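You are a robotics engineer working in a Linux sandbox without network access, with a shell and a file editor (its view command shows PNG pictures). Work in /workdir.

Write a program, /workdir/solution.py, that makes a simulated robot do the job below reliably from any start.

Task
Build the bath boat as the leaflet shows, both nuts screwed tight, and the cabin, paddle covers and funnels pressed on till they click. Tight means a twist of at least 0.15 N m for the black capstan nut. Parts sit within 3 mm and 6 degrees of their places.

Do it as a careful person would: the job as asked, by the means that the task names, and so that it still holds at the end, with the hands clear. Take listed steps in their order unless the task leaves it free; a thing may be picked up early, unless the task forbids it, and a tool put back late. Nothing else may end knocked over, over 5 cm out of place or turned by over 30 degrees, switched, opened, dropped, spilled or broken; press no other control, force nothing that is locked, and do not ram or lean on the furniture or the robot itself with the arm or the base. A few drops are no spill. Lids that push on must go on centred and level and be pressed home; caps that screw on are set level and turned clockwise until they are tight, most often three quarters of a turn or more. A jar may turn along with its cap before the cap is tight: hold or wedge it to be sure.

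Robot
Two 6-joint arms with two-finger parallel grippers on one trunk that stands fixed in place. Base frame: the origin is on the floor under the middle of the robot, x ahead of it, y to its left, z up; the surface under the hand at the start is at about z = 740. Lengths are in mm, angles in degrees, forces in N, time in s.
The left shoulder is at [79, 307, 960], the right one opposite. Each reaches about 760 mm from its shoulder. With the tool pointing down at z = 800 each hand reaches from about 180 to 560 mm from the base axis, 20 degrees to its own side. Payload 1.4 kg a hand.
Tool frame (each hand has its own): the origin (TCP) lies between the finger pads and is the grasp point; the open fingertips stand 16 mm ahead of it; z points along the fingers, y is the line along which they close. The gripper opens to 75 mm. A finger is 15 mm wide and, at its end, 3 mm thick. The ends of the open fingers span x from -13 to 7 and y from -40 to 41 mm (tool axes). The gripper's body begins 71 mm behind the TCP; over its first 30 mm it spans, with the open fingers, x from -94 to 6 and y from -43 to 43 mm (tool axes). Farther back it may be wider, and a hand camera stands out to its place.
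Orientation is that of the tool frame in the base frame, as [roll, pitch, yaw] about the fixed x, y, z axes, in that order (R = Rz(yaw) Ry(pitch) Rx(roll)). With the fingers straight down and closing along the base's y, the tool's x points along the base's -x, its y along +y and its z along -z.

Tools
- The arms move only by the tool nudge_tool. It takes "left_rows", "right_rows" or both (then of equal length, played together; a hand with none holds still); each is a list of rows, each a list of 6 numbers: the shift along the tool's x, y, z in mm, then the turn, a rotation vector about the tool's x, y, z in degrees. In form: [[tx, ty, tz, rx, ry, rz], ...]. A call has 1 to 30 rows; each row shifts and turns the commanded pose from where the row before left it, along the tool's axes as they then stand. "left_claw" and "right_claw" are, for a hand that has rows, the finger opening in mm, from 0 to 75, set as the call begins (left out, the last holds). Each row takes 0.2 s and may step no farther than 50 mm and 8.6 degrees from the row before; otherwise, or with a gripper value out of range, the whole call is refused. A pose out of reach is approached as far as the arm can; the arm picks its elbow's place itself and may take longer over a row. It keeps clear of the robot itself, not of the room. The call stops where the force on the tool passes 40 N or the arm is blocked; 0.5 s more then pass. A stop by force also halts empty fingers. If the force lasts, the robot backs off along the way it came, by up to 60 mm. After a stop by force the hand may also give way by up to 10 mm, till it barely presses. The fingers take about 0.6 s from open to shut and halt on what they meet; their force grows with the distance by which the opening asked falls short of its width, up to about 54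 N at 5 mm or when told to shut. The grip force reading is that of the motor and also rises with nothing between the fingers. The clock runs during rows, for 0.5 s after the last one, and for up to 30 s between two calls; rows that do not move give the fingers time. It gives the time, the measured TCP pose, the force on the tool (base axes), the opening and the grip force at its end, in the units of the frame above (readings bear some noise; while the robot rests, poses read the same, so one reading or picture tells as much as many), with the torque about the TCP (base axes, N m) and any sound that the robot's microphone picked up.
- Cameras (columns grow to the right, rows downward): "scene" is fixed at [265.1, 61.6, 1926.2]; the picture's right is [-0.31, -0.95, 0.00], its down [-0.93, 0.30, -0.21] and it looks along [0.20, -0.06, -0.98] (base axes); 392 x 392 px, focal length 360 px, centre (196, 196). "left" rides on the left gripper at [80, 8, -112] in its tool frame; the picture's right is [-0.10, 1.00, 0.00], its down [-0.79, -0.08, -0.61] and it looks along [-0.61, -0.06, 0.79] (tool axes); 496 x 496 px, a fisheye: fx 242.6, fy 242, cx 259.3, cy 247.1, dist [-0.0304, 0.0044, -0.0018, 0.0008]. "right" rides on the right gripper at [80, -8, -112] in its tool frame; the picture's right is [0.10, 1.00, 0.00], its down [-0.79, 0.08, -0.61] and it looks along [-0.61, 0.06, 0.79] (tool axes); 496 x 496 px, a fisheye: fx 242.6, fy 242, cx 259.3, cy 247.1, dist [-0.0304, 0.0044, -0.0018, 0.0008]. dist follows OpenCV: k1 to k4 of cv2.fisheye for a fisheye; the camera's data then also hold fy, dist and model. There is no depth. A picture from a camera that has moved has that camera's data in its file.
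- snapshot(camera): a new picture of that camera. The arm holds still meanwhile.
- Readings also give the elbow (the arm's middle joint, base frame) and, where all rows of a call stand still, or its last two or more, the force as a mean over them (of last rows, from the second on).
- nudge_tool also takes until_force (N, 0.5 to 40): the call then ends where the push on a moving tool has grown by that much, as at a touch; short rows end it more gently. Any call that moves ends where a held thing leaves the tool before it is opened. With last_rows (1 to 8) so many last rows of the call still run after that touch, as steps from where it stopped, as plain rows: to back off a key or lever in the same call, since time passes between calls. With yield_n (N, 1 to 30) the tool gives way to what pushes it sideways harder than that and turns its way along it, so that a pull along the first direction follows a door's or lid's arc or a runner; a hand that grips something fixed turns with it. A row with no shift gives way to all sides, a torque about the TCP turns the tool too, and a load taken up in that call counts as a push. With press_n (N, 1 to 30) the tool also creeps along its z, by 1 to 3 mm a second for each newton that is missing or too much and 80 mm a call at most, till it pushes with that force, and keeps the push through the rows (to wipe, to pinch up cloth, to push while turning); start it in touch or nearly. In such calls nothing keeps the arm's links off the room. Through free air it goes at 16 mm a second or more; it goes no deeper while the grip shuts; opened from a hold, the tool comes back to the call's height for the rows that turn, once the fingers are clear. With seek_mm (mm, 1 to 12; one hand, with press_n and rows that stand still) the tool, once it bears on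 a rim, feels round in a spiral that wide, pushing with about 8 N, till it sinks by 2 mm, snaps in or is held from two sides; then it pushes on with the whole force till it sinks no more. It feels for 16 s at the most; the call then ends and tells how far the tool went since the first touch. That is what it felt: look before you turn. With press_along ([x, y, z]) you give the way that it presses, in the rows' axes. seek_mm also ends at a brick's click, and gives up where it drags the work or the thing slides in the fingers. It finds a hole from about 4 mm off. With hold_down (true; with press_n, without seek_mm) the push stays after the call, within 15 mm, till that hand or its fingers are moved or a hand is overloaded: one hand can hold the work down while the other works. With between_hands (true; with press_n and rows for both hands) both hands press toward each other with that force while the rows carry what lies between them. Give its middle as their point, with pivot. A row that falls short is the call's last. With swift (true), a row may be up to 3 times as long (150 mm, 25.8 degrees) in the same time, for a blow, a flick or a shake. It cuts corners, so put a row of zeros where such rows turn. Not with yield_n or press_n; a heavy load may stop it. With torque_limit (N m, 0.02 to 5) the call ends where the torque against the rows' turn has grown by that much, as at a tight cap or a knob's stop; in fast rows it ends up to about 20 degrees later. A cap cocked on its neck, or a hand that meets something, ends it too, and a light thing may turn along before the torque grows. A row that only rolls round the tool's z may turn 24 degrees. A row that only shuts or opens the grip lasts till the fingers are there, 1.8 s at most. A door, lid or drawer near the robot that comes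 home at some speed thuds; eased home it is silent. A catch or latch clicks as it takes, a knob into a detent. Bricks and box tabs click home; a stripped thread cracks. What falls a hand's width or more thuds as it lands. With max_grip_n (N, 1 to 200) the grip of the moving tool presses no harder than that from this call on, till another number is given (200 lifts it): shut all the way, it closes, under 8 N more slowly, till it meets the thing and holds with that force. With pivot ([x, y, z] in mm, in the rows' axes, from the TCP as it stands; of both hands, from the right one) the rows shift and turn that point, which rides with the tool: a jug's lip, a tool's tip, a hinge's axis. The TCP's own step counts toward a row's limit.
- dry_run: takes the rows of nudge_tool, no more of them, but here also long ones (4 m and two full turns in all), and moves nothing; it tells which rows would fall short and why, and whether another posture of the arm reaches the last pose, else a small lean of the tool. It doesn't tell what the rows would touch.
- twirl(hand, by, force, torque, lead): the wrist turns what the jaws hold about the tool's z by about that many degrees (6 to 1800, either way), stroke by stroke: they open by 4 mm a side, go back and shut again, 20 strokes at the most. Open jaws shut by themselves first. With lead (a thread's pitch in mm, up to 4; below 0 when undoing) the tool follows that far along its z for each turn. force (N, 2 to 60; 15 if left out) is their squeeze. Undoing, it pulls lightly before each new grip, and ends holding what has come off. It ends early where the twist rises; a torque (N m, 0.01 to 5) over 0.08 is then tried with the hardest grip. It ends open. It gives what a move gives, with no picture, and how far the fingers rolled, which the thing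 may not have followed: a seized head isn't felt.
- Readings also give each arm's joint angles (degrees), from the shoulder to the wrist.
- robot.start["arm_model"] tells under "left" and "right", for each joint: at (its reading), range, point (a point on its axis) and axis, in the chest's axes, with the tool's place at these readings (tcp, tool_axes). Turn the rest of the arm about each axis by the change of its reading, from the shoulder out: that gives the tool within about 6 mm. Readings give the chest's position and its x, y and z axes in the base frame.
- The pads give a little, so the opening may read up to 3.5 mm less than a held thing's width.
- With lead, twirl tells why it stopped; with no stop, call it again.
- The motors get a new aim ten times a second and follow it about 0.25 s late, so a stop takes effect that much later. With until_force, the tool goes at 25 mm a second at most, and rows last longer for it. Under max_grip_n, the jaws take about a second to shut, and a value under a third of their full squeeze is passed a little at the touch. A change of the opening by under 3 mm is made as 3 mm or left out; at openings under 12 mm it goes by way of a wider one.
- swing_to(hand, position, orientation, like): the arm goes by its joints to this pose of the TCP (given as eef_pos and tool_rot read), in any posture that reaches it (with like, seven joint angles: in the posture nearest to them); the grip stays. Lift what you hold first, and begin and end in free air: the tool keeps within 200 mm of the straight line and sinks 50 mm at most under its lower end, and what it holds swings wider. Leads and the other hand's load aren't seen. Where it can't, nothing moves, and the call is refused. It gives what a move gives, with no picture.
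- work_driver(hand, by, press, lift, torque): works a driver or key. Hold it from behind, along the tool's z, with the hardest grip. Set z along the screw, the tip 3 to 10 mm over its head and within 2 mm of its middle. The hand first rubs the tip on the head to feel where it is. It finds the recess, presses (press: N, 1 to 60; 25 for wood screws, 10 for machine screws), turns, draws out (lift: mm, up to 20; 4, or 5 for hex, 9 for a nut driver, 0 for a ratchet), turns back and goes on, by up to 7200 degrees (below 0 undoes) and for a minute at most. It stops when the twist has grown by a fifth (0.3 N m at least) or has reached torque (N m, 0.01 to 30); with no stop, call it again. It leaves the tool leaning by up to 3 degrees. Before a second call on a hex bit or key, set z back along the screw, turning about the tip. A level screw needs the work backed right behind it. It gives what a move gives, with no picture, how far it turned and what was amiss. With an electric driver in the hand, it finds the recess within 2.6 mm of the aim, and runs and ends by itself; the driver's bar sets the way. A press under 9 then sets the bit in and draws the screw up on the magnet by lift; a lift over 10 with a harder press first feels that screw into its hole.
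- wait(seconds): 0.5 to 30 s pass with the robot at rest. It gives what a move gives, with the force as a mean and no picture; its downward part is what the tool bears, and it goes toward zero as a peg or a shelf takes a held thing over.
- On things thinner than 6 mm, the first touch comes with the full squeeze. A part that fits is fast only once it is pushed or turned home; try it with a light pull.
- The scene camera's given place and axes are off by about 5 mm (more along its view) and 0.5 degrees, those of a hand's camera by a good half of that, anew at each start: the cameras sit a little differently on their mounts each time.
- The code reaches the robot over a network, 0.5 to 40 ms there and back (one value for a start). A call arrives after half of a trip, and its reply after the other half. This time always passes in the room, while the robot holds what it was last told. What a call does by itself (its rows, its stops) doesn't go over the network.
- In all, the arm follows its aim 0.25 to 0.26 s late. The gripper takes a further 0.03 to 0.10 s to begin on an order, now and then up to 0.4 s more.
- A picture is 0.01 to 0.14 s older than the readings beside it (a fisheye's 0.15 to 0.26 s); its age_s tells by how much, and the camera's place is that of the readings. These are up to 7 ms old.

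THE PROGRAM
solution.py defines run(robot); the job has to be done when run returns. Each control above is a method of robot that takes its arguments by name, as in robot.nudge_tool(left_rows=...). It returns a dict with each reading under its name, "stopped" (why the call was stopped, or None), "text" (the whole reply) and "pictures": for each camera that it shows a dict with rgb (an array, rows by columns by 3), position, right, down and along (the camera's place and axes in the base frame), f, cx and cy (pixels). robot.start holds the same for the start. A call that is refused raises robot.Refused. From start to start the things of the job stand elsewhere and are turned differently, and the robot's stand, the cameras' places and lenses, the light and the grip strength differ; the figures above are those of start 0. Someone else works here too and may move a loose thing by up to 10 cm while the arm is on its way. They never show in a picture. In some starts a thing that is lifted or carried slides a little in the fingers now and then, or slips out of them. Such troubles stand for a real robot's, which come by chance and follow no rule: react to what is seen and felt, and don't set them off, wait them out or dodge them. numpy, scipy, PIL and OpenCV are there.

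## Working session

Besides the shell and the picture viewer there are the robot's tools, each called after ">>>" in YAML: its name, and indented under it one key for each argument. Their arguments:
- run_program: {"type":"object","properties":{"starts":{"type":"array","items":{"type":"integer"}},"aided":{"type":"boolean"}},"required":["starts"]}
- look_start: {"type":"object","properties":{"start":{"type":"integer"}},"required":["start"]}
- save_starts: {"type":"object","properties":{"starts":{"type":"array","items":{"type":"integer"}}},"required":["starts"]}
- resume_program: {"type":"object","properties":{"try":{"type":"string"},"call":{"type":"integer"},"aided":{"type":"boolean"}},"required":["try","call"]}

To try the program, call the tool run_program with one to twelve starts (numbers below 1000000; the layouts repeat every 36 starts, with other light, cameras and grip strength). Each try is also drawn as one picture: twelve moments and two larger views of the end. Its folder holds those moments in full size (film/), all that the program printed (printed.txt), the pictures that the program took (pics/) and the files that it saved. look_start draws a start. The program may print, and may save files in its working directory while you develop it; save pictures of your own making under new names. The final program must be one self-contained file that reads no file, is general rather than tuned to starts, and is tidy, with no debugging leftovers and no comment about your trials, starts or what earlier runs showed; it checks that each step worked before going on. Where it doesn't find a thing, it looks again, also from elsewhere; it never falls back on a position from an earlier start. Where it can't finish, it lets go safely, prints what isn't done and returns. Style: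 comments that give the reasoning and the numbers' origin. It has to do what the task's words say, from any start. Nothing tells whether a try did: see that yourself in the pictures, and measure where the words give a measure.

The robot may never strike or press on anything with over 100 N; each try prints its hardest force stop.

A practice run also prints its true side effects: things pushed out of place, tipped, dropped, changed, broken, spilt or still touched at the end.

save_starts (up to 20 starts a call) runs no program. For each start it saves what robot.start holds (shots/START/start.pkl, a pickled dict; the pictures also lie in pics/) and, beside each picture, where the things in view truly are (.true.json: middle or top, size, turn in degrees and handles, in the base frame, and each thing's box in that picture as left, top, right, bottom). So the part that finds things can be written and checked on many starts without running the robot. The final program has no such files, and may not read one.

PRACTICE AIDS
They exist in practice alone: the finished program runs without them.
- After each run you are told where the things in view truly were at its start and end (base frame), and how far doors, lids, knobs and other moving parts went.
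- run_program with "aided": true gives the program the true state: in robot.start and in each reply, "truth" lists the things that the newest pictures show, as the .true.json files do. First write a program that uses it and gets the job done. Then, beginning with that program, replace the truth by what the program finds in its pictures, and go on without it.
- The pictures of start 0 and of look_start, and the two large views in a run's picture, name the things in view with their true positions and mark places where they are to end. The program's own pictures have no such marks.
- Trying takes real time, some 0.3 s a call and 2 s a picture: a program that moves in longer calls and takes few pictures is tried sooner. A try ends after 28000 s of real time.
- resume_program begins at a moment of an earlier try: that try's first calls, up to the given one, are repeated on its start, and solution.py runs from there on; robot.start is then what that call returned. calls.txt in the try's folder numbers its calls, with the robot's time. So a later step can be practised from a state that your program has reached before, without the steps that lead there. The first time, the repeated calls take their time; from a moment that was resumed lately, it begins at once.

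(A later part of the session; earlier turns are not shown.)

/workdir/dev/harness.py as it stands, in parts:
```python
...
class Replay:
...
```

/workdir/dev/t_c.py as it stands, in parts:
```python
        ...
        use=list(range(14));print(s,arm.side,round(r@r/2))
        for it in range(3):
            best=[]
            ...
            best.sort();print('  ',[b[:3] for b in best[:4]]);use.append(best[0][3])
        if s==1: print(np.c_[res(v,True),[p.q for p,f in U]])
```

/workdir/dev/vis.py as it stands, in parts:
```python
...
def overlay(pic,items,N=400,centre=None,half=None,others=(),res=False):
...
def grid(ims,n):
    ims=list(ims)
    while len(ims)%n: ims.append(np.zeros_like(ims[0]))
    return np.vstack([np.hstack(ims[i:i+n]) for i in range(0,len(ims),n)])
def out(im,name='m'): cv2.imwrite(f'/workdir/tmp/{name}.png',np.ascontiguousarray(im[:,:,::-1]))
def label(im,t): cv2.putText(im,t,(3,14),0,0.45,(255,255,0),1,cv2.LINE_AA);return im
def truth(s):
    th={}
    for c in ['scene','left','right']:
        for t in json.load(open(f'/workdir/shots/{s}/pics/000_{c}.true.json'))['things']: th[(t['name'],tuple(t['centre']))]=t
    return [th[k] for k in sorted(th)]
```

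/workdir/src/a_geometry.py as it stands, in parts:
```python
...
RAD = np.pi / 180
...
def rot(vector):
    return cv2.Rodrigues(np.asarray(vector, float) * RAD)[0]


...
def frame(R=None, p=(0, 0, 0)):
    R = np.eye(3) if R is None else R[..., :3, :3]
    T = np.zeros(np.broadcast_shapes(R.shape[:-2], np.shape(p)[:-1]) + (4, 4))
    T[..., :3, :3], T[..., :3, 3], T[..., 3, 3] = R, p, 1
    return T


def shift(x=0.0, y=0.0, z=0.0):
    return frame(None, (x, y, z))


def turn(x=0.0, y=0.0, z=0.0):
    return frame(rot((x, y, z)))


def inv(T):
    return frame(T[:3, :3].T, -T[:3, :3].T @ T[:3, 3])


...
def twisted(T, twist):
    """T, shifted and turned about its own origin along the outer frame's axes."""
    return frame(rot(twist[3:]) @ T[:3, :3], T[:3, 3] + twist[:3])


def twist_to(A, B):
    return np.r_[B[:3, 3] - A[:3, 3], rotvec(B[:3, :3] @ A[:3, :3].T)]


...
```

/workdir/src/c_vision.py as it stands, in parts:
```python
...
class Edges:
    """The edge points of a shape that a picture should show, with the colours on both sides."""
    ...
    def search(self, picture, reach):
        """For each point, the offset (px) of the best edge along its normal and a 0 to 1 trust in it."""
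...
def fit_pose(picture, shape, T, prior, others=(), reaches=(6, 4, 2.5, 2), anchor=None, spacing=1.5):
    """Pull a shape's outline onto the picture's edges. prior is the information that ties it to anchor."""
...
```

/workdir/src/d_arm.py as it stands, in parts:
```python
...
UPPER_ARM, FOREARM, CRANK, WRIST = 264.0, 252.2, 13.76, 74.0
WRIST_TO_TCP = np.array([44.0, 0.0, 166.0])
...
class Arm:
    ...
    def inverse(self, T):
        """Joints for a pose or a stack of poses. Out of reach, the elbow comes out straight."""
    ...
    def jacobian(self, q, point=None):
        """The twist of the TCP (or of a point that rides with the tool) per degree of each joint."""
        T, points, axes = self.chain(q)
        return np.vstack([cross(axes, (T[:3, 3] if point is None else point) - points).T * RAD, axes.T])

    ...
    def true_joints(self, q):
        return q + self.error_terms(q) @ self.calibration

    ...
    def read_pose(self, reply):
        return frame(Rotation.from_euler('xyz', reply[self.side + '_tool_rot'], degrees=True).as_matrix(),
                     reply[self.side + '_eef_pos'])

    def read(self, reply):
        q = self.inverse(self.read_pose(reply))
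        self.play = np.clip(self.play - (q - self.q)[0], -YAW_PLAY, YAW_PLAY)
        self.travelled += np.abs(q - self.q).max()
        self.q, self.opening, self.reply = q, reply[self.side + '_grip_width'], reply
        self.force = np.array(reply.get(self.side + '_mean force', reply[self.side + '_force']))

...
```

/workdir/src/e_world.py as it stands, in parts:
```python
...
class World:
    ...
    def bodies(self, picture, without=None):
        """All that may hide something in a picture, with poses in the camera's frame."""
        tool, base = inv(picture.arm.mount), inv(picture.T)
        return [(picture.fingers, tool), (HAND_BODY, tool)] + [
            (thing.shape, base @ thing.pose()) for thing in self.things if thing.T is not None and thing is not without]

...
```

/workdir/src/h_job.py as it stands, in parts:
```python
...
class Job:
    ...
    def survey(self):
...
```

>>> run_program:
  starts: [1,8,11,16]

```text
start 1: the program ran to its end; ended at 126 s after 63 calls; force stops 0; side effects: none; picture: runs/013_start1/film.png
truly, at the start (base frame, mm): blue boat hull middle [385.0, 164.0, 770.0], turned -86.0 degrees; steel ballast bar middle [221.0, 7.0, 750.0], turned -146.0 degrees; orange paddle wheels middle [476.0, -129.0, 774.0], turned -81.0 degrees; yellow rudder middle [221.0, -74.0, 745.0], turned -158.0 degrees; brown boat deck middle [530.0, 157.0, 751.0], turned -86.0 degrees; teal cabin roof middle [467.0, 406.0, 748.0], turned 114.0 degrees; cream wheelhouse middle [687.0, -92.0, 754.0], turned 116.0 degrees; white mast middle [514.0, -209.0, 787.0], turned -81.0 degrees; life ring middle [251.0, 345.0, 745.0], turned -79.0 degrees; black capstan nut middle [554.0, 525.0, 749.0], turned -124.0 degrees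; black capstan nut middle [188.0, 394.0, 749.0], turned 22.0 degrees; red paddle cover middle [361.0, 496.0, 749.0], turned 116.0 degrees; green paddle cover middle [216.0, 157.0, 749.0], turned 54.0 degrees; white boat cabin middle [357.0, -137.0, 766.0], turned -115.0 degrees; yellow boat funnel middle [518.0, -326.0, 751.0], turned 51.0 degrees; yellow boat funnel middle [353.0, -259.0, 751.0], turned 41.0 degrees
truly, at the end (base frame, mm): blue boat hull middle [385.0, 164.0, 770.0], turned -86.0 degrees; steel ballast bar middle [221.0, 7.0, 750.0], turned -146.0 degrees; orange paddle wheels middle [476.0, -129.0, 774.0], turned -81.0 degrees; yellow rudder middle [221.0, -74.0, 745.0], turned -158.0 degrees; brown boat deck middle [530.0, 157.0, 751.0], turned -86.0 degrees; teal cabin roof middle [467.0, 406.0, 748.0], turned 114.0 degrees; cream wheelhouse middle [687.0, -92.0, 754.0], turned 116.0 degrees; white mast middle [514.0, -209.0, 787.0], turned -81.0 degrees; life ring middle [251.0, 345.0, 745.0], turned -79.0 degrees; black capstan nut middle [554.0, 525.0, 749.0], turned -124.0 degrees; black capstan nut middle [188.0, 394.0, 749.0], turned 22.0 degrees; red paddle cover middle [361.0, 496.0, 749.0], turned 116.0 degrees; green paddle cover middle [216.0, 157.0, 749.0], turned 54.0 degrees; white boat cabin middle [357.0, -137.0, 766.0], turned -115.0 degrees; yellow boat funnel middle [518.0, -326.0, 751.0], turned 51.0 degrees; yellow boat funnel middle [353.0, -259.0, 751.0], turned 41.0 degrees
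[377.24 170.68 770.01] -85.8621351727045 [array([-0.4 , -0.42,  0.48,  1.17, -3.56, -1.16, -0.1 ,  0.31,  0.04,  1.03,  0.5 ]), array([ 1.05, -0.36,  0.21, -0.53,  0.66,  1.63,  0.02,  0.15,  0.08,  0.61,  1.01])]

start 8: the program ran to its end; ended at 127 s after 62 calls; force stops 0; side effects: none; picture: runs/013_start8/film.png
truly, at the start (base frame, mm): blue boat hull middle [575.0, 30.0, 770.0], turned -78.0 degrees; steel ballast bar middle [479.0, -117.0, 750.0], turned 101.0 degrees; orange paddle wheels middle [717.0, -230.0, 774.0], turned -96.0 degrees; yellow rudder middle [578.0, -354.0, 745.0], turned -133.0 degrees; brown boat deck middle [695.0, 87.0, 751.0], turned 98.0 degrees; teal cabin roof middle [574.0, 320.0, 748.0], turned 101.0 degrees; cream wheelhouse middle [435.0, -377.0, 754.0], turned 15.0 degrees; white mast middle [733.0, -316.0, 787.0], turned -96.0 degrees; life ring middle [379.0, 276.0, 745.0], turned 69.0 degrees; black capstan nut middle [469.0, 78.0, 749.0], turned 47.0 degrees; black capstan nut middle [436.0, 273.0, 749.0], turned -37.0 degrees; red paddle cover middle [369.0, 399.0, 749.0], turned 67.0 degrees; green paddle cover middle [450.0, 172.0, 749.0], turned 135.0 degrees; white boat cabin middle [411.0, -41.0, 760.0], turned -95.0 degrees; yellow boat funnel middle [616.0, -413.0, 751.0], turned -125.0 degrees; yellow boat funnel middle [385.0, -186.0, 751.0], turned 82.0 degrees
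truly, at the end (base frame, mm): blue boat hull middle [575.0, 30.0, 770.0], turned -78.0 degrees; steel ballast bar middle [479.0, -117.0, 750.0], turned 101.0 degrees; orange paddle wheels middle [717.0, -230.0, 774.0], turned -96.0 degrees; yellow rudder middle [578.0, -354.0, 745.0], turned -133.0 degrees; brown boat deck middle [695.0, 87.0, 751.0], turned 98.0 degrees; teal cabin roof middle [574.0, 320.0, 748.0], turned 101.0 degrees; cream wheelhouse middle [435.0, -377.0, 754.0], turned 15.0 degrees; white mast middle [733.0, -316.0, 787.0], turned -96.0 degrees; life ring middle [379.0, 276.0, 745.0], turned 69.0 degrees; black capstan nut middle [469.0, 78.0, 749.0], turned 47.0 degrees; black capstan nut middle [436.0, 273.0, 749.0], turned -37.0 degrees; green paddle cover middle [450.0, 172.0, 749.0], turned 135.0 degrees; white boat cabin middle [411.0, -41.0, 760.0], turned -95.0 degrees; yellow boat funnel middle [616.0, -413.0, 751.0], turned -125.0 degrees; yellow boat funnel middle [385.0, -186.0, 751.0], turned 82.0 degrees
[581.02  21.3  770.02] -79.10669808049799 [array([-0.6 , -2.25,  1.09, -4.  ,  0.76,  1.19,  0.06,  0.62,  0.14,  0.6 ,  1.85]), array([-1.63, -1.3 ,  1.37, -1.36, -0.63,  5.08, -0.08,  0.46, -0.04,  0.91,  1.46])]

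start 11: the program ran to its end; ended at 127 s after 63 calls; force stops 0; side effects: none; picture: runs/013_start11/film.png
truly, at the start (base frame, mm): blue boat hull middle [452.0, -116.0, 770.0], turned 45.0 degrees; steel ballast bar middle [247.0, -315.0, 750.0], turned 82.0 degrees; orange paddle wheels middle [481.0, -364.0, 774.0], turned -133.0 degrees; yellow rudder middle [364.0, -579.0, 745.0], turned -165.0 degrees; brown boat deck middle [642.0, -119.0, 751.0], turned -98.0 degrees; teal cabin roof middle [610.0, 163.0, 748.0], turned 122.0 degrees; cream wheelhouse middle [634.0, -430.0, 754.0], turned 144.0 degrees; white mast middle [442.0, -442.0, 787.0], turned -133.0 degrees; life ring middle [446.0, 313.0, 745.0], turned -162.0 degrees; black capstan nut middle [493.0, 197.0, 749.0], turned 153.0 degrees; black capstan nut middle [526.0, 295.0, 749.0], turned 80.0 degrees; red paddle cover middle [751.0, 139.0, 749.0], turned 82.0 degrees; green paddle cover middle [567.0, 363.0, 749.0], turned 126.0 degrees; white boat cabin middle [323.0, -420.0, 760.0], turned -108.0 degrees; yellow boat funnel middle [475.0, -585.0, 751.0], turned 124.0 degrees; yellow boat funnel middle [322.0, -320.0, 751.0], turned -174.0 degrees
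truly, at the end (base frame, mm): blue boat hull middle [452.0, -116.0, 770.0], turned 45.0 degrees; steel ballast bar middle [247.0, -315.0, 750.0], turned 82.0 degrees; orange paddle wheels middle [481.0, -364.0, 774.0], turned -133.0 degrees; yellow rudder middle [364.0, -579.0, 745.0], turned -165.0 degrees; brown boat deck middle [642.0, -119.0, 751.0], turned -98.0 degrees; teal cabin roof middle [610.0, 163.0, 748.0], turned 122.0 degrees; cream wheelhouse middle [634.0, -430.0, 754.0], turned 144.0 degrees; white mast middle [442.0, -442.0, 787.0], turned -133.0 degrees; life ring middle [446.0, 313.0, 745.0], turned -162.0 degrees; black capstan nut middle [493.0, 197.0, 749.0], turned 153.0 degrees; black capstan nut middle [526.0, 295.0, 749.0], turned 80.0 degrees; red paddle cover middle [751.0, 139.0, 749.0], turned 82.0 degrees; green paddle cover middle [567.0, 363.0, 749.0], turned 126.0 degrees; white boat cabin middle [323.0, -420.0, 760.0], turned -108.0 degrees; yellow boat funnel middle [475.0, -585.0, 751.0], turned 124.0 degrees; yellow boat funnel middle [322.0, -320.0, 751.0], turned -174.0 degrees
[ 453.83 -118.13  770.01] 45.075122401293484 [array([-0.73, -0.85,  0.67, -1.52, -1.69, -0.71, -0.04,  0.37, -0.05,  0.86,  1.23]), array([-0.76, -0.83,  0.68, -0.76, -0.61,  1.22, -0.01,  0.27,  0.03,  0.66,  0.6 ])]

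start 16: the program ran to its end; ended at 128 s after 63 calls; force stops 0; side effects: none; picture: runs/013_start16/film.png
truly, at the start (base frame, mm): blue boat hull middle [514.0, 126.0, 770.0], turned 101.0 degrees; steel ballast bar middle [433.0, 82.0, 750.0], turned 165.0 degrees; orange paddle wheels middle [674.0, -136.0, 774.0], turned -80.0 degrees; yellow rudder middle [634.0, -250.0, 749.0], turned -113.0 degrees; brown boat deck middle [627.0, 147.0, 751.0], turned -79.0 degrees; teal cabin roof middle [613.0, 445.0, 748.0], turned 34.0 degrees; cream wheelhouse middle [503.0, -113.0, 754.0], turned -147.0 degrees; white mast middle [713.0, -214.0, 787.0], turned -80.0 degrees; life ring middle [377.0, 324.0, 745.0], turned 24.0 degrees; black capstan nut middle [347.0, 104.0, 749.0], turned -35.0 degrees; black capstan nut middle [338.0, -7.0, 749.0], turned 55.0 degrees; red paddle cover middle [383.0, 499.0, 749.0], turned -22.0 degrees; green paddle cover middle [303.0, 448.0, 749.0], turned -172.0 degrees; white boat cabin middle [505.0, -357.0, 760.0], turned 165.0 degrees; yellow boat funnel middle [701.0, -26.0, 751.0], turned 48.0 degrees; yellow boat funnel middle [616.0, -63.0, 751.0], turned -48.0 degrees
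truly, at the end (base frame, mm): blue boat hull middle [514.0, 126.0, 770.0], turned 101.0 degrees; steel ballast bar middle [433.0, 82.0, 750.0], turned 165.0 degrees; orange paddle wheels middle [674.0, -136.0, 774.0], turned -80.0 degrees; yellow rudder middle [634.0, -250.0, 749.0], turned -113.0 degrees; brown boat deck middle [627.0, 147.0, 751.0], turned -79.0 degrees; teal cabin roof middle [613.0, 445.0, 748.0], turned 34.0 degrees; cream wheelhouse middle [503.0, -113.0, 754.0], turned -147.0 degrees; white mast middle [713.0, -214.0, 787.0], turned -80.0 degrees; life ring middle [377.0, 324.0, 745.0], turned 24.0 degrees; black capstan nut middle [347.0, 104.0, 749.0], turned -35.0 degrees; black capstan nut middle [338.0, -7.0, 749.0], turned 55.0 degrees; red paddle cover middle [383.0, 499.0, 749.0], turned -22.0 degrees; green paddle cover middle [303.0, 448.0, 749.0], turned -172.0 degrees; white boat cabin middle [505.0, -357.0, 760.0], turned 165.0 degrees; yellow boat funnel middle [701.0, -26.0, 751.0], turned 48.0 degrees; yellow boat funnel middle [616.0, -63.0, 751.0], turned -48.0 degrees
[509.   131.49 769.99] 102.17676792266028 [array([ 0.4 , -0.42,  0.19,  0.78,  0.12,  5.74, -0.08,  0.26,  0.15,  0.85,  1.32]), array([ 1.79, -0.2 , -0.76, -0.57,  2.77, -1.56,  0.03,  0.11,  0.17,  0.4 ,  0.8 ])]
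```

```bash
cd /workdir/dev; export OMP_NUM_THREADS=1 OPENBLAS_NUM_THREADS=1; sed -i "s/for run,s in((.*/for run,s in[(f'013_start{s}',s) for s in (1,8,11,16)]:/; s/range(3):/range(2):/; s/if s==1: print/if s==1 and arm.sign>0: print/" t_c.py; python3 t_c.py
```

```text
1 left 198
   [(47, (0, 0), 11.76), (65, (0, 1), -20.78), (107, (0, 4), -1.97), (183, (0, 3), -0.6)]
   [(33, (0, 4), -0.89), (41, (0, 1), -7.59), (41, (0, 3), -0.36), (42, (1, 0), -3.76)]
[[  -0.49    0.04   -0.28    0.2     0.05    0.16  -20.95   11.81   91.58   57.01   90.08   -0.9 ]
 [  -2.81   -0.92   -0.96   -0.01   -0.05   -0.    -29.74   19.19   88.01   71.8    92.    -16.15]
 [   3.12   -0.02    1.27   -0.19    0.32    0.27    8.5    13.12   97.19   70.02   93.28    4.01]
 [   4.37    0.74    3.28   -0.36    0.34    0.13   12.86   13.2    98.24   47.08   84.07  -24.55]
 [  -0.22   -0.48    0.36   -0.25    0.14    0.12  -20.63   27.84   85.68   34.71   88.58   -8.27]
 [  -0.58    0.37   -1.92    0.5    -0.33    0.13   21.58  -23.37  139.91   46.96  129.42   86.76]
 [  -0.04    0.51   -0.61    0.08    0.39    0.15  -37.16   -9.89  140.2    28.1    69.63 -102.44]
 [  -1.69    1.82    0.81   -0.11   -0.23   -0.25  -34.44  -20.22  135.17   33.58   94.77   58.65]
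 [  -0.31    0.1     0.12    0.26    0.03    0.11   -0.     33.63   82.74   79.52  118.4   108.68]
 [  -0.23    1.18   -0.14   -0.25   -0.09    0.16   15.03    9.3   114.34   56.23  125.36  -45.32]
 [  -1.73   -0.28   -1.43   -0.05   -0.28   -0.03  -47.21   49.34   56.79   80.54   70.69  -29.56]
 [   0.32   -0.01   -0.37    0.3    -0.02    0.01  -43.89   12.23  102.31   69.24   63.95  -90.21]
 [   0.47   -0.05   -0.19   -0.41   -0.01   -0.16   -1.13   45.4    70.59   80.17  111.01  -59.18]]
1 right 31
   [(20, (0, 4), -0.6), (27, (6, 4), -0.15), (28, (0, 3), -0.36), (28, (6, 0), -0.48)]
   [(17, (6, 4), -0.15), (18, (0, 1), -2.03), (18, (6, 0), -0.48), (20, (0, 0), -1.88)]
8 left 390
   [(325, (0, 0), -9.96), (331, (0, 1), 16.08), (350, (6, 1), 1.61), (351, (6, 5), -2.08)]
   [(268, (2, 2), 7.08), (304, (1, 0), 9.82), (304, (4, 2), 10.35), (305, (6, 1), 1.16)]
8 right 56
   [(41, (0, 4), -0.72), (52, (0, 3), -0.36), (53, (1, 0), -2.92), (53, (2, 3), 0.12)]
   [(36, (0, 0), -2.88), (36, (0, 1), -4.53), (36, (1, 0), -3.75), (38, (2, 2), -1.37)]
11 left 41
   [(37, (0, 0), -2.75), (37, (0, 1), 2.83), (37, (0, 4), -0.34), (38, (0, 3), 0.32)]
   [(25, (0, 4), -0.64), (35, (4, 0), 1.38), (35, (4, 4), -1.1), (35, (5, 0), 1.38)]
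11 right 36
   [(24, (0, 4), -0.71), (33, (1, 0), -3.52), (33, (3, 0), 7.14), (33, (3, 2), -2.05)]
   [(18, (0, 0), -3.0), (21, (0, 1), -3.86), (22, (1, 0), -3.24), (22, (5, 2), -1.1)]
16 left 114
   [(35, (0, 0), 8.71), (58, (0, 1), -18.07), (65, (0, 4), -1.46), (107, (1, 0), 5.37)]
   [(31, (5, 2), -1.74), (31, (6, 2), -1.74), (32, (0, 4), -0.45), (33, (2, 5), -0.26)]
16 right 49
   [(40, (2, 3), 0.22), (46, (0, 1), 2.61), (47, (0, 2), -3.09), (47, (0, 4), -0.27)]
   [(37, (1, 3), -0.26), (38, (0, 1), 2.05), (38, (0, 2), -3.16), (38, (1, 2), -3.16)]
```

```bash
cd /workdir/dev; export OMP_NUM_THREADS=1 OPENBLAS_NUM_THREADS=1; cat > t_d.py <<'EOF'
from vis import *
from harness import *
from h_job import *
for s in(1,8,11,16):
  r=Replay(f'013_start{s}');j=Job(r)
  for arm in j.world.arms:
    D=[]
    for n,k,x in r.L:
        if n=='nudge_tool':
            a=np.delete(x[arm.side+'_joint angles'],2)
            if arm.sign>0: a=a*[-1,1,1,1,-1,-1]+[0,0,0,0,180,0]
            D.append(arm.inverse(arm.read_pose(x))-a)
    print(s,arm.side,arm.shoulder,np.mean(D,0),np.std(D,0))
print(r.start['arm_model']['left'])
EOF
python3 t_d.py
```

```text
1 left [ 60.1 299.8 960. ] [ 0.    0.02  0.11 -0.07  0.01  0.  ] [0.04 0.05 0.07 0.05 0.03 0.04]
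1 right [  60.1 -300.2  960. ] [ 0.01  0.04  0.04 -0.03 -0.01  0.05] [0.05 0.04 0.1  0.08 0.06 0.04]
8 left [ 60.  300.2 959.9] [-0.06  0.02 -0.03 -0.03 -0.01 -0.04] [0.04 0.1  0.17 0.11 0.04 0.05]
8 right [  60.  -299.8  959.9] [-0.04  0.05 -0.01 -0.03 -0.01 -0.05] [0.03 0.03 0.05 0.05 0.03 0.04]
11 left [ 60.1 299.9 960. ] [ 0.01  0.01  0.08 -0.05  0.02  0.01] [0.03 0.04 0.07 0.05 0.03 0.03]
11 right [  60.1 -300.1  960. ] [ 0.03 -0.04  0.06 -0.08  0.01  0.03] [0.03 0.06 0.06 0.05 0.04 0.03]
16 left [ 60.1 299.9 960. ] [-0.    0.02  0.06 -0.04 -0.   -0.03] [0.03 0.04 0.06 0.04 0.04 0.06]
16 right [  60.1 -300.1  960. ] [ 0.02  0.    0.03 -0.02  0.    0.03] [0.03 0.05 0.08 0.05 0.03 0.05]
{'at': [29.04, 11.82, 0.0, 94.68, 72.67, 90.59, 28.72], 'range': [[-148.0, 173.0], [-88.0, 118.0], [0.0, 0.0], [2.0, 175.0], [-88.0, 88.0], [2.0, 178.0], [-118.0, 118.0]], 'point': [[60.0, 300.0, -40.9], [77.5, 290.3, 0.0], [77.5, 290.3, 0.0], [124.7, 264.0, 258.4], [345.0, 141.7, 246.4], [380.5, 122.1, 173.0], [346.6, 141.3, 137.1]], 'axis': [[0.0, 0.0, -1.0], [0.4854, 0.8743, 0.0], [0.0, 0.0, 0.0], [0.4854, 0.8743, 0.0], [0.4854, 0.8743, 0.0], [0.8742, -0.4853, 0.0147], [-0.0178, -0.0019, 0.9998]], 'slides': [False, False, False, False, False, False, False], 'tcp': [305.0, 141.8, 5.3], 'tool_axes': [[-0.9998, 0.0054, -0.0178], [0.0053, 1.0, 0.002], [0.0178, 0.0019, -0.9998]]}
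```

```bash
cd /workdir/dev; export OMP_NUM_THREADS=1 OPENBLAS_NUM_THREADS=1; cat > t_obs.py <<'EOF'
from vis import *
from harness import *
from h_job import *
import contextlib,io
D={}
for run,s in[(f'013_start{s}',s) for s in (1,8,11,16)]:
    j=Job(Replay(run))
    obs=[];o=j.world.observe
    def spy(p,t=None,**k):
        f=o(p,t,**k)
        if f and t is not None: obs.append((p,f,p.arm.command-p.arm.q))
        return f
    j.world.observe=spy
    with contextlib.redirect_stdout(io.StringIO()): j.survey()
    t=[t for t in truth(s) if 'hull' in t['name']][0];W=frame(rot((0,0,t['yaw'])),t['centre'])@shift(17,0,-30)
    for arm in j.world.arms:
        arm.robot=None
        D[s,arm.side]=(arm,W,[(p.q,p.play,f,lead) for p,f,lead in obs if p.arm is arm])
pickle.dump(D,open('/workdir/tmp/obs.pkl','wb'))
EOF
python3 t_obs.py; cat > t_c.py <<'EOF'
from vis import *
from h_job import *
from scipy.optimize import least_squares
def fk(arm,q,E):
    def X(k): return twisted(np.eye(4),E[k]) if E[k].any() else np.eye(4)
    return shift(*arm.shoulder)@X(0)@turn(z=q[0])@shift(x=20)@X(1)@turn(y=q[1])@shift(z=UPPER_ARM)@X(2)@turn(y=q[2]-CRANK)@shift(z=FOREARM)@turn(y=CRANK)@X(3)@turn(y=q[3])@shift(z=WRIST)@X(4)@turn(x=q[4]-90)@X(5)@turn(z=q[5])@shift(*WRIST_TO_TCP)@X(6)
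N=14+42+24
for (s,side),(arm,W,U) in pickle.load(open('/workdir/tmp/obs.pkl','rb')).items():
        Ls=[np.linalg.cholesky(np.linalg.inv(np.linalg.inv(f.information+1e-3*np.eye(6))+np.diag([.5]*3+[.3]*3)**2)).T for q,pl,f,lead in U]
        def res(v,raw=False):
            arm.calibration=v[:11];R=[];E=v[14:56].reshape(7,6);G=v[56:].reshape(4,6)
            for (q,pl,f,lead),L in zip(U,Ls):
                dq=G[0]*(q-[0,20,90,60,90,0])/100+G[1]*np.sign(lead)+G[2]*np.cos(2*q*RAD)+G[3]*np.sin(2*q*RAD)
                Wp=fk(arm,arm.true_joints(q)+dq+pl*np.eye(6)[0],E)@arm.mount
                pred=inv(Wp)@twisted(W,np.r_[v[11],v[12],0,0,0,v[13]])
                R.append(L@twist_to(pred,f.T) if not raw else twist_to(W,Wp@f.T))
            if raw: return np.array(R)
            return np.concatenate(R+[v[:6]/3,(v[6:11]-[0.1,.3,.4,.8,1.2])/.4,v[11:13]/.4,v[13:14]/.4,v[14:]/10])
        v=np.zeros(N)
        v[:14]=least_squares(lambda x:res(np.r_[x,np.zeros(N-14)]),np.zeros(14)).x
        r=res(v);J=np.array([(res(v+1e-3*e)-r)/1e-3 for e in np.eye(N)]).T
        use=list(range(14));print(s,arm.side,round(r@r/2),len(U))
        for it in range(2):
            best=[]
            for k in range(14,N):
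                if k in use: continue
                x=np.linalg.lstsq(J[:,use+[k]],-r,rcond=None)[0];e=r+J[:,use+[k]]@x;best.append((round(e@e/2),divmod(k-14,6),round(float(x[-1]),2),k))
            best.sort();print('  ',[b[:3] for b in best[:4]]);use.append(best[0][3])
        if s in(1,8) and side=='left': print(np.c_[res(v,True),[u[0][0] for u in U],[u[2].score for u in U]])
EOF
python3 t_c.py
```

```text
1 left 198 13
   [(47, (0, 0), 11.76), (65, (0, 1), -20.78), (106, (7, 0), -2.15), (107, (0, 4), -1.97)]
   [(33, (0, 4), -0.89), (41, (0, 1), -7.59), (41, (0, 3), -0.36), (41, (10, 0), -0.25)]
[[ -4.52   1.67   0.15   0.23   0.12  -0.66 -20.95   0.83]
 [ -6.29  -0.18   0.11  -0.04   0.01  -0.66 -29.74   0.83]
 [ -3.33   5.15  -1.03   0.41  -0.2   -0.65   8.5    0.78]
 [ -3.89   7.48  -0.87   0.44  -0.14  -0.41  12.86   0.88]
 [ -4.02   1.81  -0.59   0.09  -0.29  -0.55 -20.63   0.96]
 [ -5.45   3.42   0.71   0.56   0.16  -0.83  21.58   0.73]
 [ -4.48   1.95   0.71   0.02   0.38  -0.42 -37.16   0.84]
 [ -6.22   0.49   0.15  -0.06   0.35  -0.71 -34.44   0.71]
 [ -4.45   2.02   0.08   0.2   -0.2   -0.67  -0.     0.7 ]
 [ -3.53   2.97   0.5    0.23  -0.19  -0.7   15.03   0.81]
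 [ -5.96   0.74   0.12  -0.21   0.11  -0.79 -47.21   0.83]
 [ -4.58   2.04   0.17  -0.2    0.22  -0.62 -43.89   0.82]
 [ -4.55   2.23   0.2    0.31  -0.28  -0.5   -1.13   0.9 ]]
1 right 31 12
   [(20, (0, 4), -0.6), (26, (7, 2), 0.59), (27, (6, 4), -0.15), (27, (8, 1), -0.11)]
   [(16, (8, 1), -0.12), (17, (6, 4), -0.15), (18, (0, 1), -2.03), (18, (6, 0), -0.48)]
8 left 390 13
   [(301, (9, 0), 0.96), (313, (7, 0), 1.81), (325, (0, 0), -9.96), (331, (0, 1), 16.08)]
   [(262, (9, 1), -1.56), (262, (10, 1), -1.09), (264, (4, 2), 13.97), (265, (7, 1), 6.33)]
[[  9.26 -11.29  -4.64   1.2    0.27   1.35 -20.75   0.66]
 [  8.04  -1.15  -6.08   1.53   0.4    1.26 -29.99   0.72]
 [  9.99 -14.59  -6.93   0.49   0.78   0.86   7.86   0.73]
 [  4.6   -7.9   -4.4   -0.21   0.02  -0.14   7.17   0.75]
 [  4.8   -3.49  -3.39  -0.04   0.37   0.29 -17.42   0.73]
 [  5.05  -0.86  -2.44  -0.72   1.56   0.15 -42.77   0.78]
 [ -0.15  -0.95   1.76  -0.11   1.27  -0.15 -24.1    0.79]
 [  2.4    1.42   0.21  -0.9    0.34  -0.44 -41.36   0.81]
 [  3.82   1.06  -1.26  -0.43   0.9   -0.11 -38.3    0.84]
 [  2.94   0.75   1.67  -0.94   0.16   0.23 -38.92   0.84]
 [  2.94  -2.03  -1.44  -0.28   1.26   0.01 -25.14   0.87]
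 [  1.89  -1.7   -2.29   0.17   0.46   0.04  -1.21   0.8 ]
 [ -0.86  -1.65   4.06  -0.18   0.59   0.25 -37.3    0.82]]
8 right 56 14
   [(41, (0, 4), -0.72), (52, (0, 3), -0.36), (52, (8, 5), -0.14), (52, (10, 0), -0.15)]
   [(36, (0, 0), -2.88), (36, (0, 1), -4.53), (36, (1, 0), -3.75), (37, (8, 0), 0.05)]
11 left 41 13
   [(37, (0, 0), -2.75), (37, (0, 1), 2.83), (37, (0, 4), -0.34), (38, (0, 3), 0.32)]
   [(25, (0, 4), -0.64), (33, (9, 4), -0.27), (34, (8, 0), 0.06), (35, (4, 0), 1.38)]
11 right 36 13
   [(24, (0, 4), -0.71), (33, (1, 0), -3.52), (33, (3, 0), 7.14), (33, (3, 2), -2.05)]
   [(18, (0, 0), -3.0), (21, (0, 1), -3.86), (22, (1, 0), -3.24), (22, (5, 2), -1.1)]
16 left 114 14
   [(35, (0, 0), 8.71), (58, (0, 1), -18.07), (60, (7, 0), -1.47), (60, (10, 0), -0.51)]
   [(31, (5, 2), -1.74), (31, (6, 2), -1.74), (31, (8, 3), -0.09), (31, (8, 4), -0.09)]
16 right 49 12
   [(39, (8, 4), -0.15), (40, (2, 3), 0.22), (41, (8, 0), 0.07), (41, (10, 0), -0.3)]
   [(28, (8, 0), 0.09), (32, (10, 0), -0.26), (33, (2, 3), 0.18), (33, (7, 0), -0.46)]
```

```bash
cd /workdir/dev; export OMP_NUM_THREADS=1 OPENBLAS_NUM_THREADS=1; cat > t_e.py <<'EOF'
from vis import *
from harness import *
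from h_job import *
import contextlib,io
ims=[]
for run in ('013_start8','013_start1'):
    j=Job(Replay(run));o=j.world.observe;n=0
    def spy(p,t=None,**k):
        global n
        f=o(p,t,**k)
        if t is not None and p.arm.sign>0 and n<6:
            n+=1;f2=j.world.last;ims.append(label(overlay(p,[(t.shape,f2.T)],400,others=j.world.bodies(p,t)),f'{f2.score:.2f}'))
        return f
    j.world.observe=spy
    with contextlib.redirect_stdout(io.StringIO()): j.survey()
    print({k:v for k,v in j.robot.start['pictures']['left'].items() if k in('f','fy','cx','cy','dist')})
out(grid(ims,4))
EOF
python3 t_e.py
```

```text
{'f': 242.6, 'cx': 259.3, 'cy': 247.1, 'fy': 242.0, 'dist': array([-0.03,  0.  , -0.  ,  0.  ])}
{'f': 242.6, 'cx': 259.3, 'cy': 247.1, 'fy': 242.0, 'dist': array([-0.03,  0.  , -0.  ,  0.  ])}
```

View /workdir/tmp/m.png

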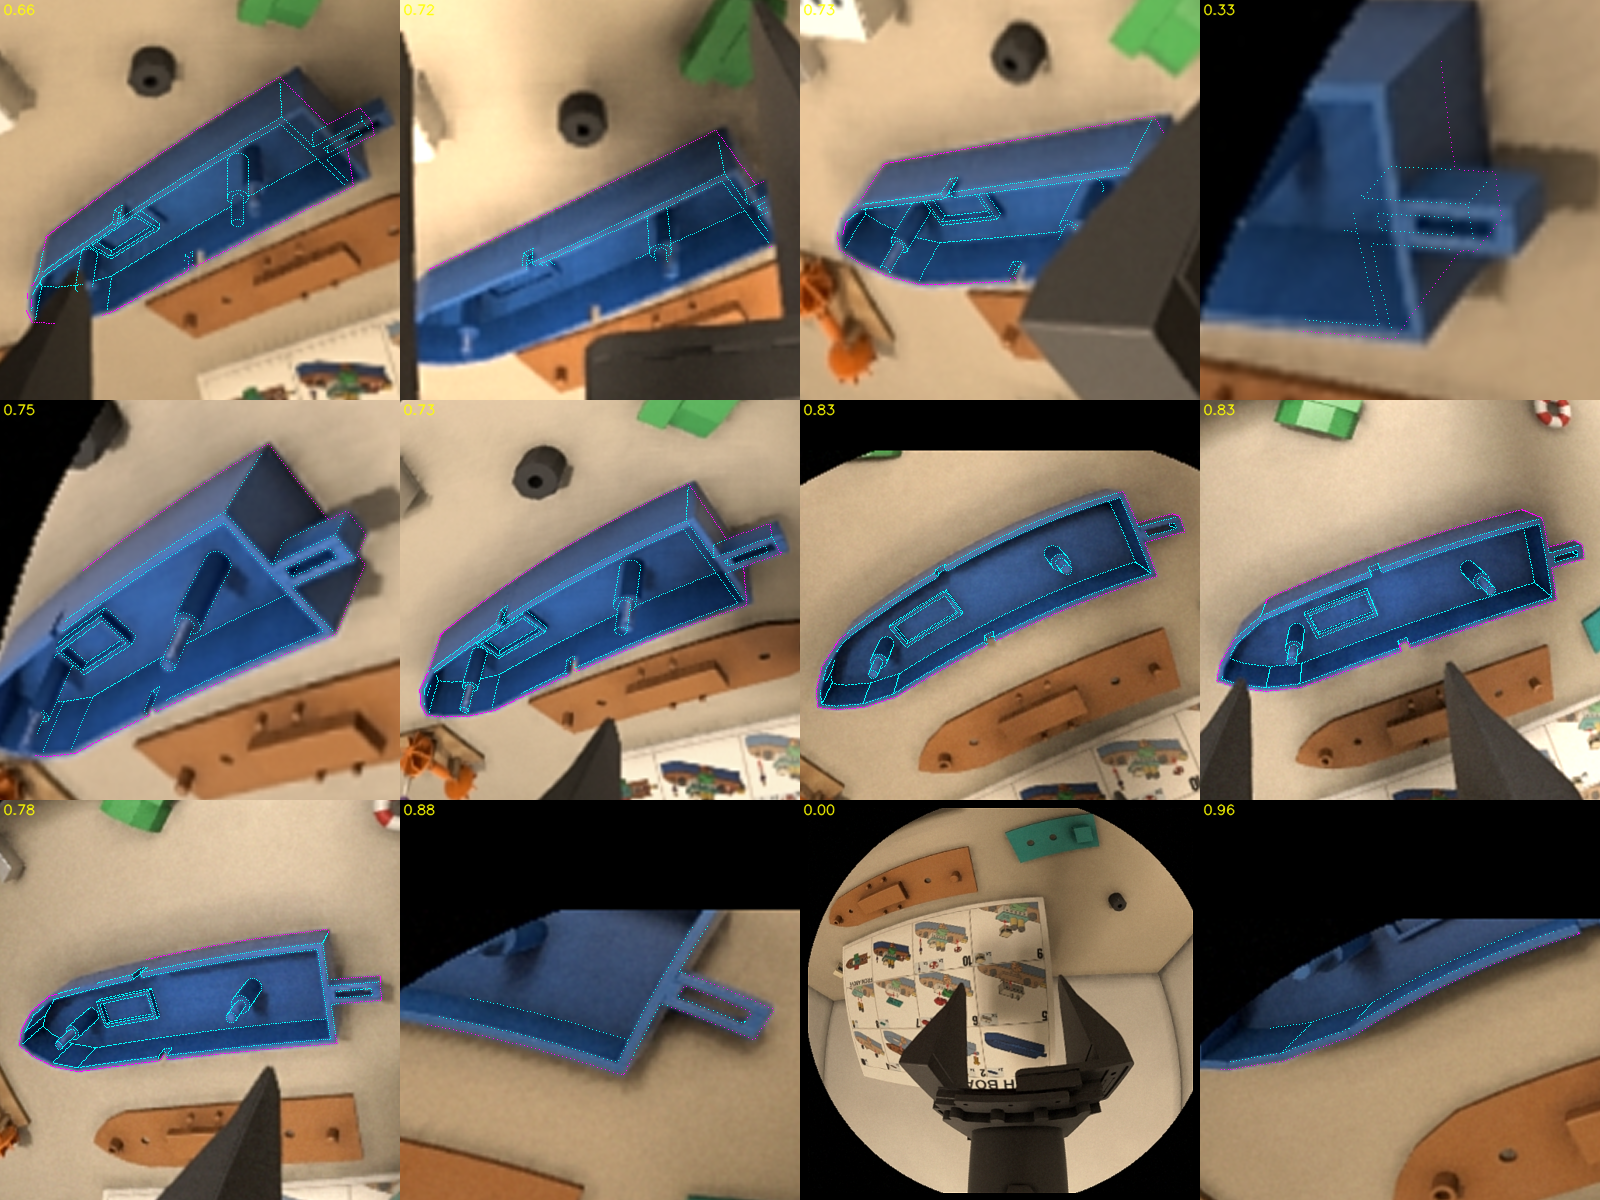

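```bash
cd /workdir/dev; export OMP_NUM_THREADS=1 OPENBLAS_NUM_THREADS=1; python3 - <<'EOF'
s=open('t_obs.py').read()
s=s.replace("        if f and t is not None: obs","""        if f and t is not None:
            for it in range(2): f=fit_pose(p,t.shape,f.T,np.diag([.002]*3+[.02]*3),j.world.bodies(p,t),(20,12,7,4,3,2,2) if it==0 else (3,2,2))
            e=Edges(p,t.shape,f.T,j.world.bodies(p,t));off,tr=e.search(p,2);w=e.weight*tr/(1+(off/.45)**2)**1.5;d=e.pixel-p.centre;r2=(d**2).sum(1)/242**2
            L=np.c_[(e.normal*d).sum(1)/100,e.normal,(e.normal*d).sum(1)*r2/100,(e.normal*d*[1,-1]).sum(1)/100]
            f.lens=np.linalg.solve((e.jacobian.T*w)@e.jacobian+1e-3*np.eye(6),(e.jacobian.T*w)@L)
        if f and t is not None and f.length>150: obs""")
open('t_obs.py','w').write(s)
s=open('t_c.py').read()
s=s.replace('N=14+42+24','N=14+42+24+5').replace('v[56:].reshape','v[56:80].reshape').replace("R.append(L@twist_to(pred,f.T)","R.append(L@(twist_to(pred,f.T)-f.lens@v[80:])").replace("if s in(1,8) and side=='left': print","if 0: print")
s+="""        for use in ([80],[80,81,82,83,84]):
            x=np.linalg.lstsq(J[:,list(range(14))+use],-r,rcond=None)[0];e=r+J[:,list(range(14))+use]@x;print('    lens',round(e@e/2),x[14:])
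"""
open('t_c.py','w').write(s)
EOF
python3 t_obs.py; python3 t_c.py
```

```text
1 left 205 13
   [(60, (0, 0), 11.53), (78, (0, 1), -20.38), (107, (0, 4), -2.04), (110, (7, 0), -2.18)]
   [(41, (0, 4), -1.04), (52, (10, 0), -0.29), (53, (0, 3), -0.4), (53, (1, 0), -4.43)]
    lens 204 [-0.18]
    lens 198 [ 0.18 -0.11  0.37 -0.54 -0.28]
1 right 33 10
   [(21, (0, 4), -0.81), (27, (0, 3), -0.59), (28, (8, 1), -0.15), (29, (6, 4), -0.17)]
   [(17, (0, 1), -3.12), (17, (6, 4), -0.16), (17, (11, 2), -0.46), (18, (6, 0), -0.49)]
    lens 31 [0.19]
    lens 24 [-0.59 -0.03 -0.93  0.73  0.07]
8 left 257 13
   [(207, (7, 0), 1.44), (208, (0, 0), -8.45), (209, (10, 0), 0.52), (210, (0, 3), 1.3)]
   [(175, (10, 1), -0.97), (177, (9, 1), -1.34), (178, (7, 1), 5.59), (184, (0, 3), 0.96)]
    lens 254 [0.2]
    lens 228 [-0.72 -0.24 -1.69  0.18  0.61]
8 right 66 13
   [(53, (0, 4), -0.72), (59, (8, 4), 0.12), (61, (1, 0), -4.08), (61, (4, 0), 2.4)]
   [(42, (0, 0), -4.64), (42, (0, 1), -7.1), (45, (1, 0), -4.95), (46, (2, 2), -2.07)]
    lens 66 [0.04]
    lens 63 [-0.15 -0.   -0.38  0.01 -0.12]
11 left 58 12
   [(51, (0, 4), -0.43), (54, (0, 0), -2.65), (54, (0, 1), 2.67), (54, (4, 0), 2.13)]
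   [(40, (0, 0), -5.37), (40, (0, 1), 5.06), (47, (0, 2), -4.33), (47, (1, 2), -4.33)]
    lens 58 [0.02]
    lens 48 [-0.16 -0.31 -0.8  -0.32  0.03]
11 right 48 13
   [(30, (0, 4), -0.88), (44, (1, 0), -4.23), (45, (3, 0), 7.77), (45, (3, 2), -2.24)]
   [(20, (0, 0), -3.89), (25, (0, 1), -5.22), (26, (7, 0), 0.49), (27, (1, 0), -3.89)]
    lens 48 [-0.05]
    lens 41 [-0.57  0.   -0.79  0.46  0.18]
16 left 124 14
   [(47, (0, 0), 8.6), (67, (10, 0), -0.52), (68, (7, 0), -1.49), (69, (0, 1), -17.84)]
   [(41, (8, 3), -0.1), (42, (0, 4), -0.59), (42, (5, 2), -2.02), (42, (6, 2), -2.02)]
    lens 123 [-0.15]
    lens 111 [-0.07  0.13  0.06 -0.23 -0.4 ]
16 right 64 12
   [(54, (8, 0), 0.08), (54, (8, 4), -0.14), (55, (2, 3), 0.21), (56, (9, 4), 0.56)]
   [(40, (8, 4), -0.17), (44, (7, 0), -0.62), (45, (0, 4), -0.52), (45, (10, 0), -0.32)]
    lens 63 [0.13]
    lens 58 [-0.12 -0.13 -0.01  0.42 -0.18]
```

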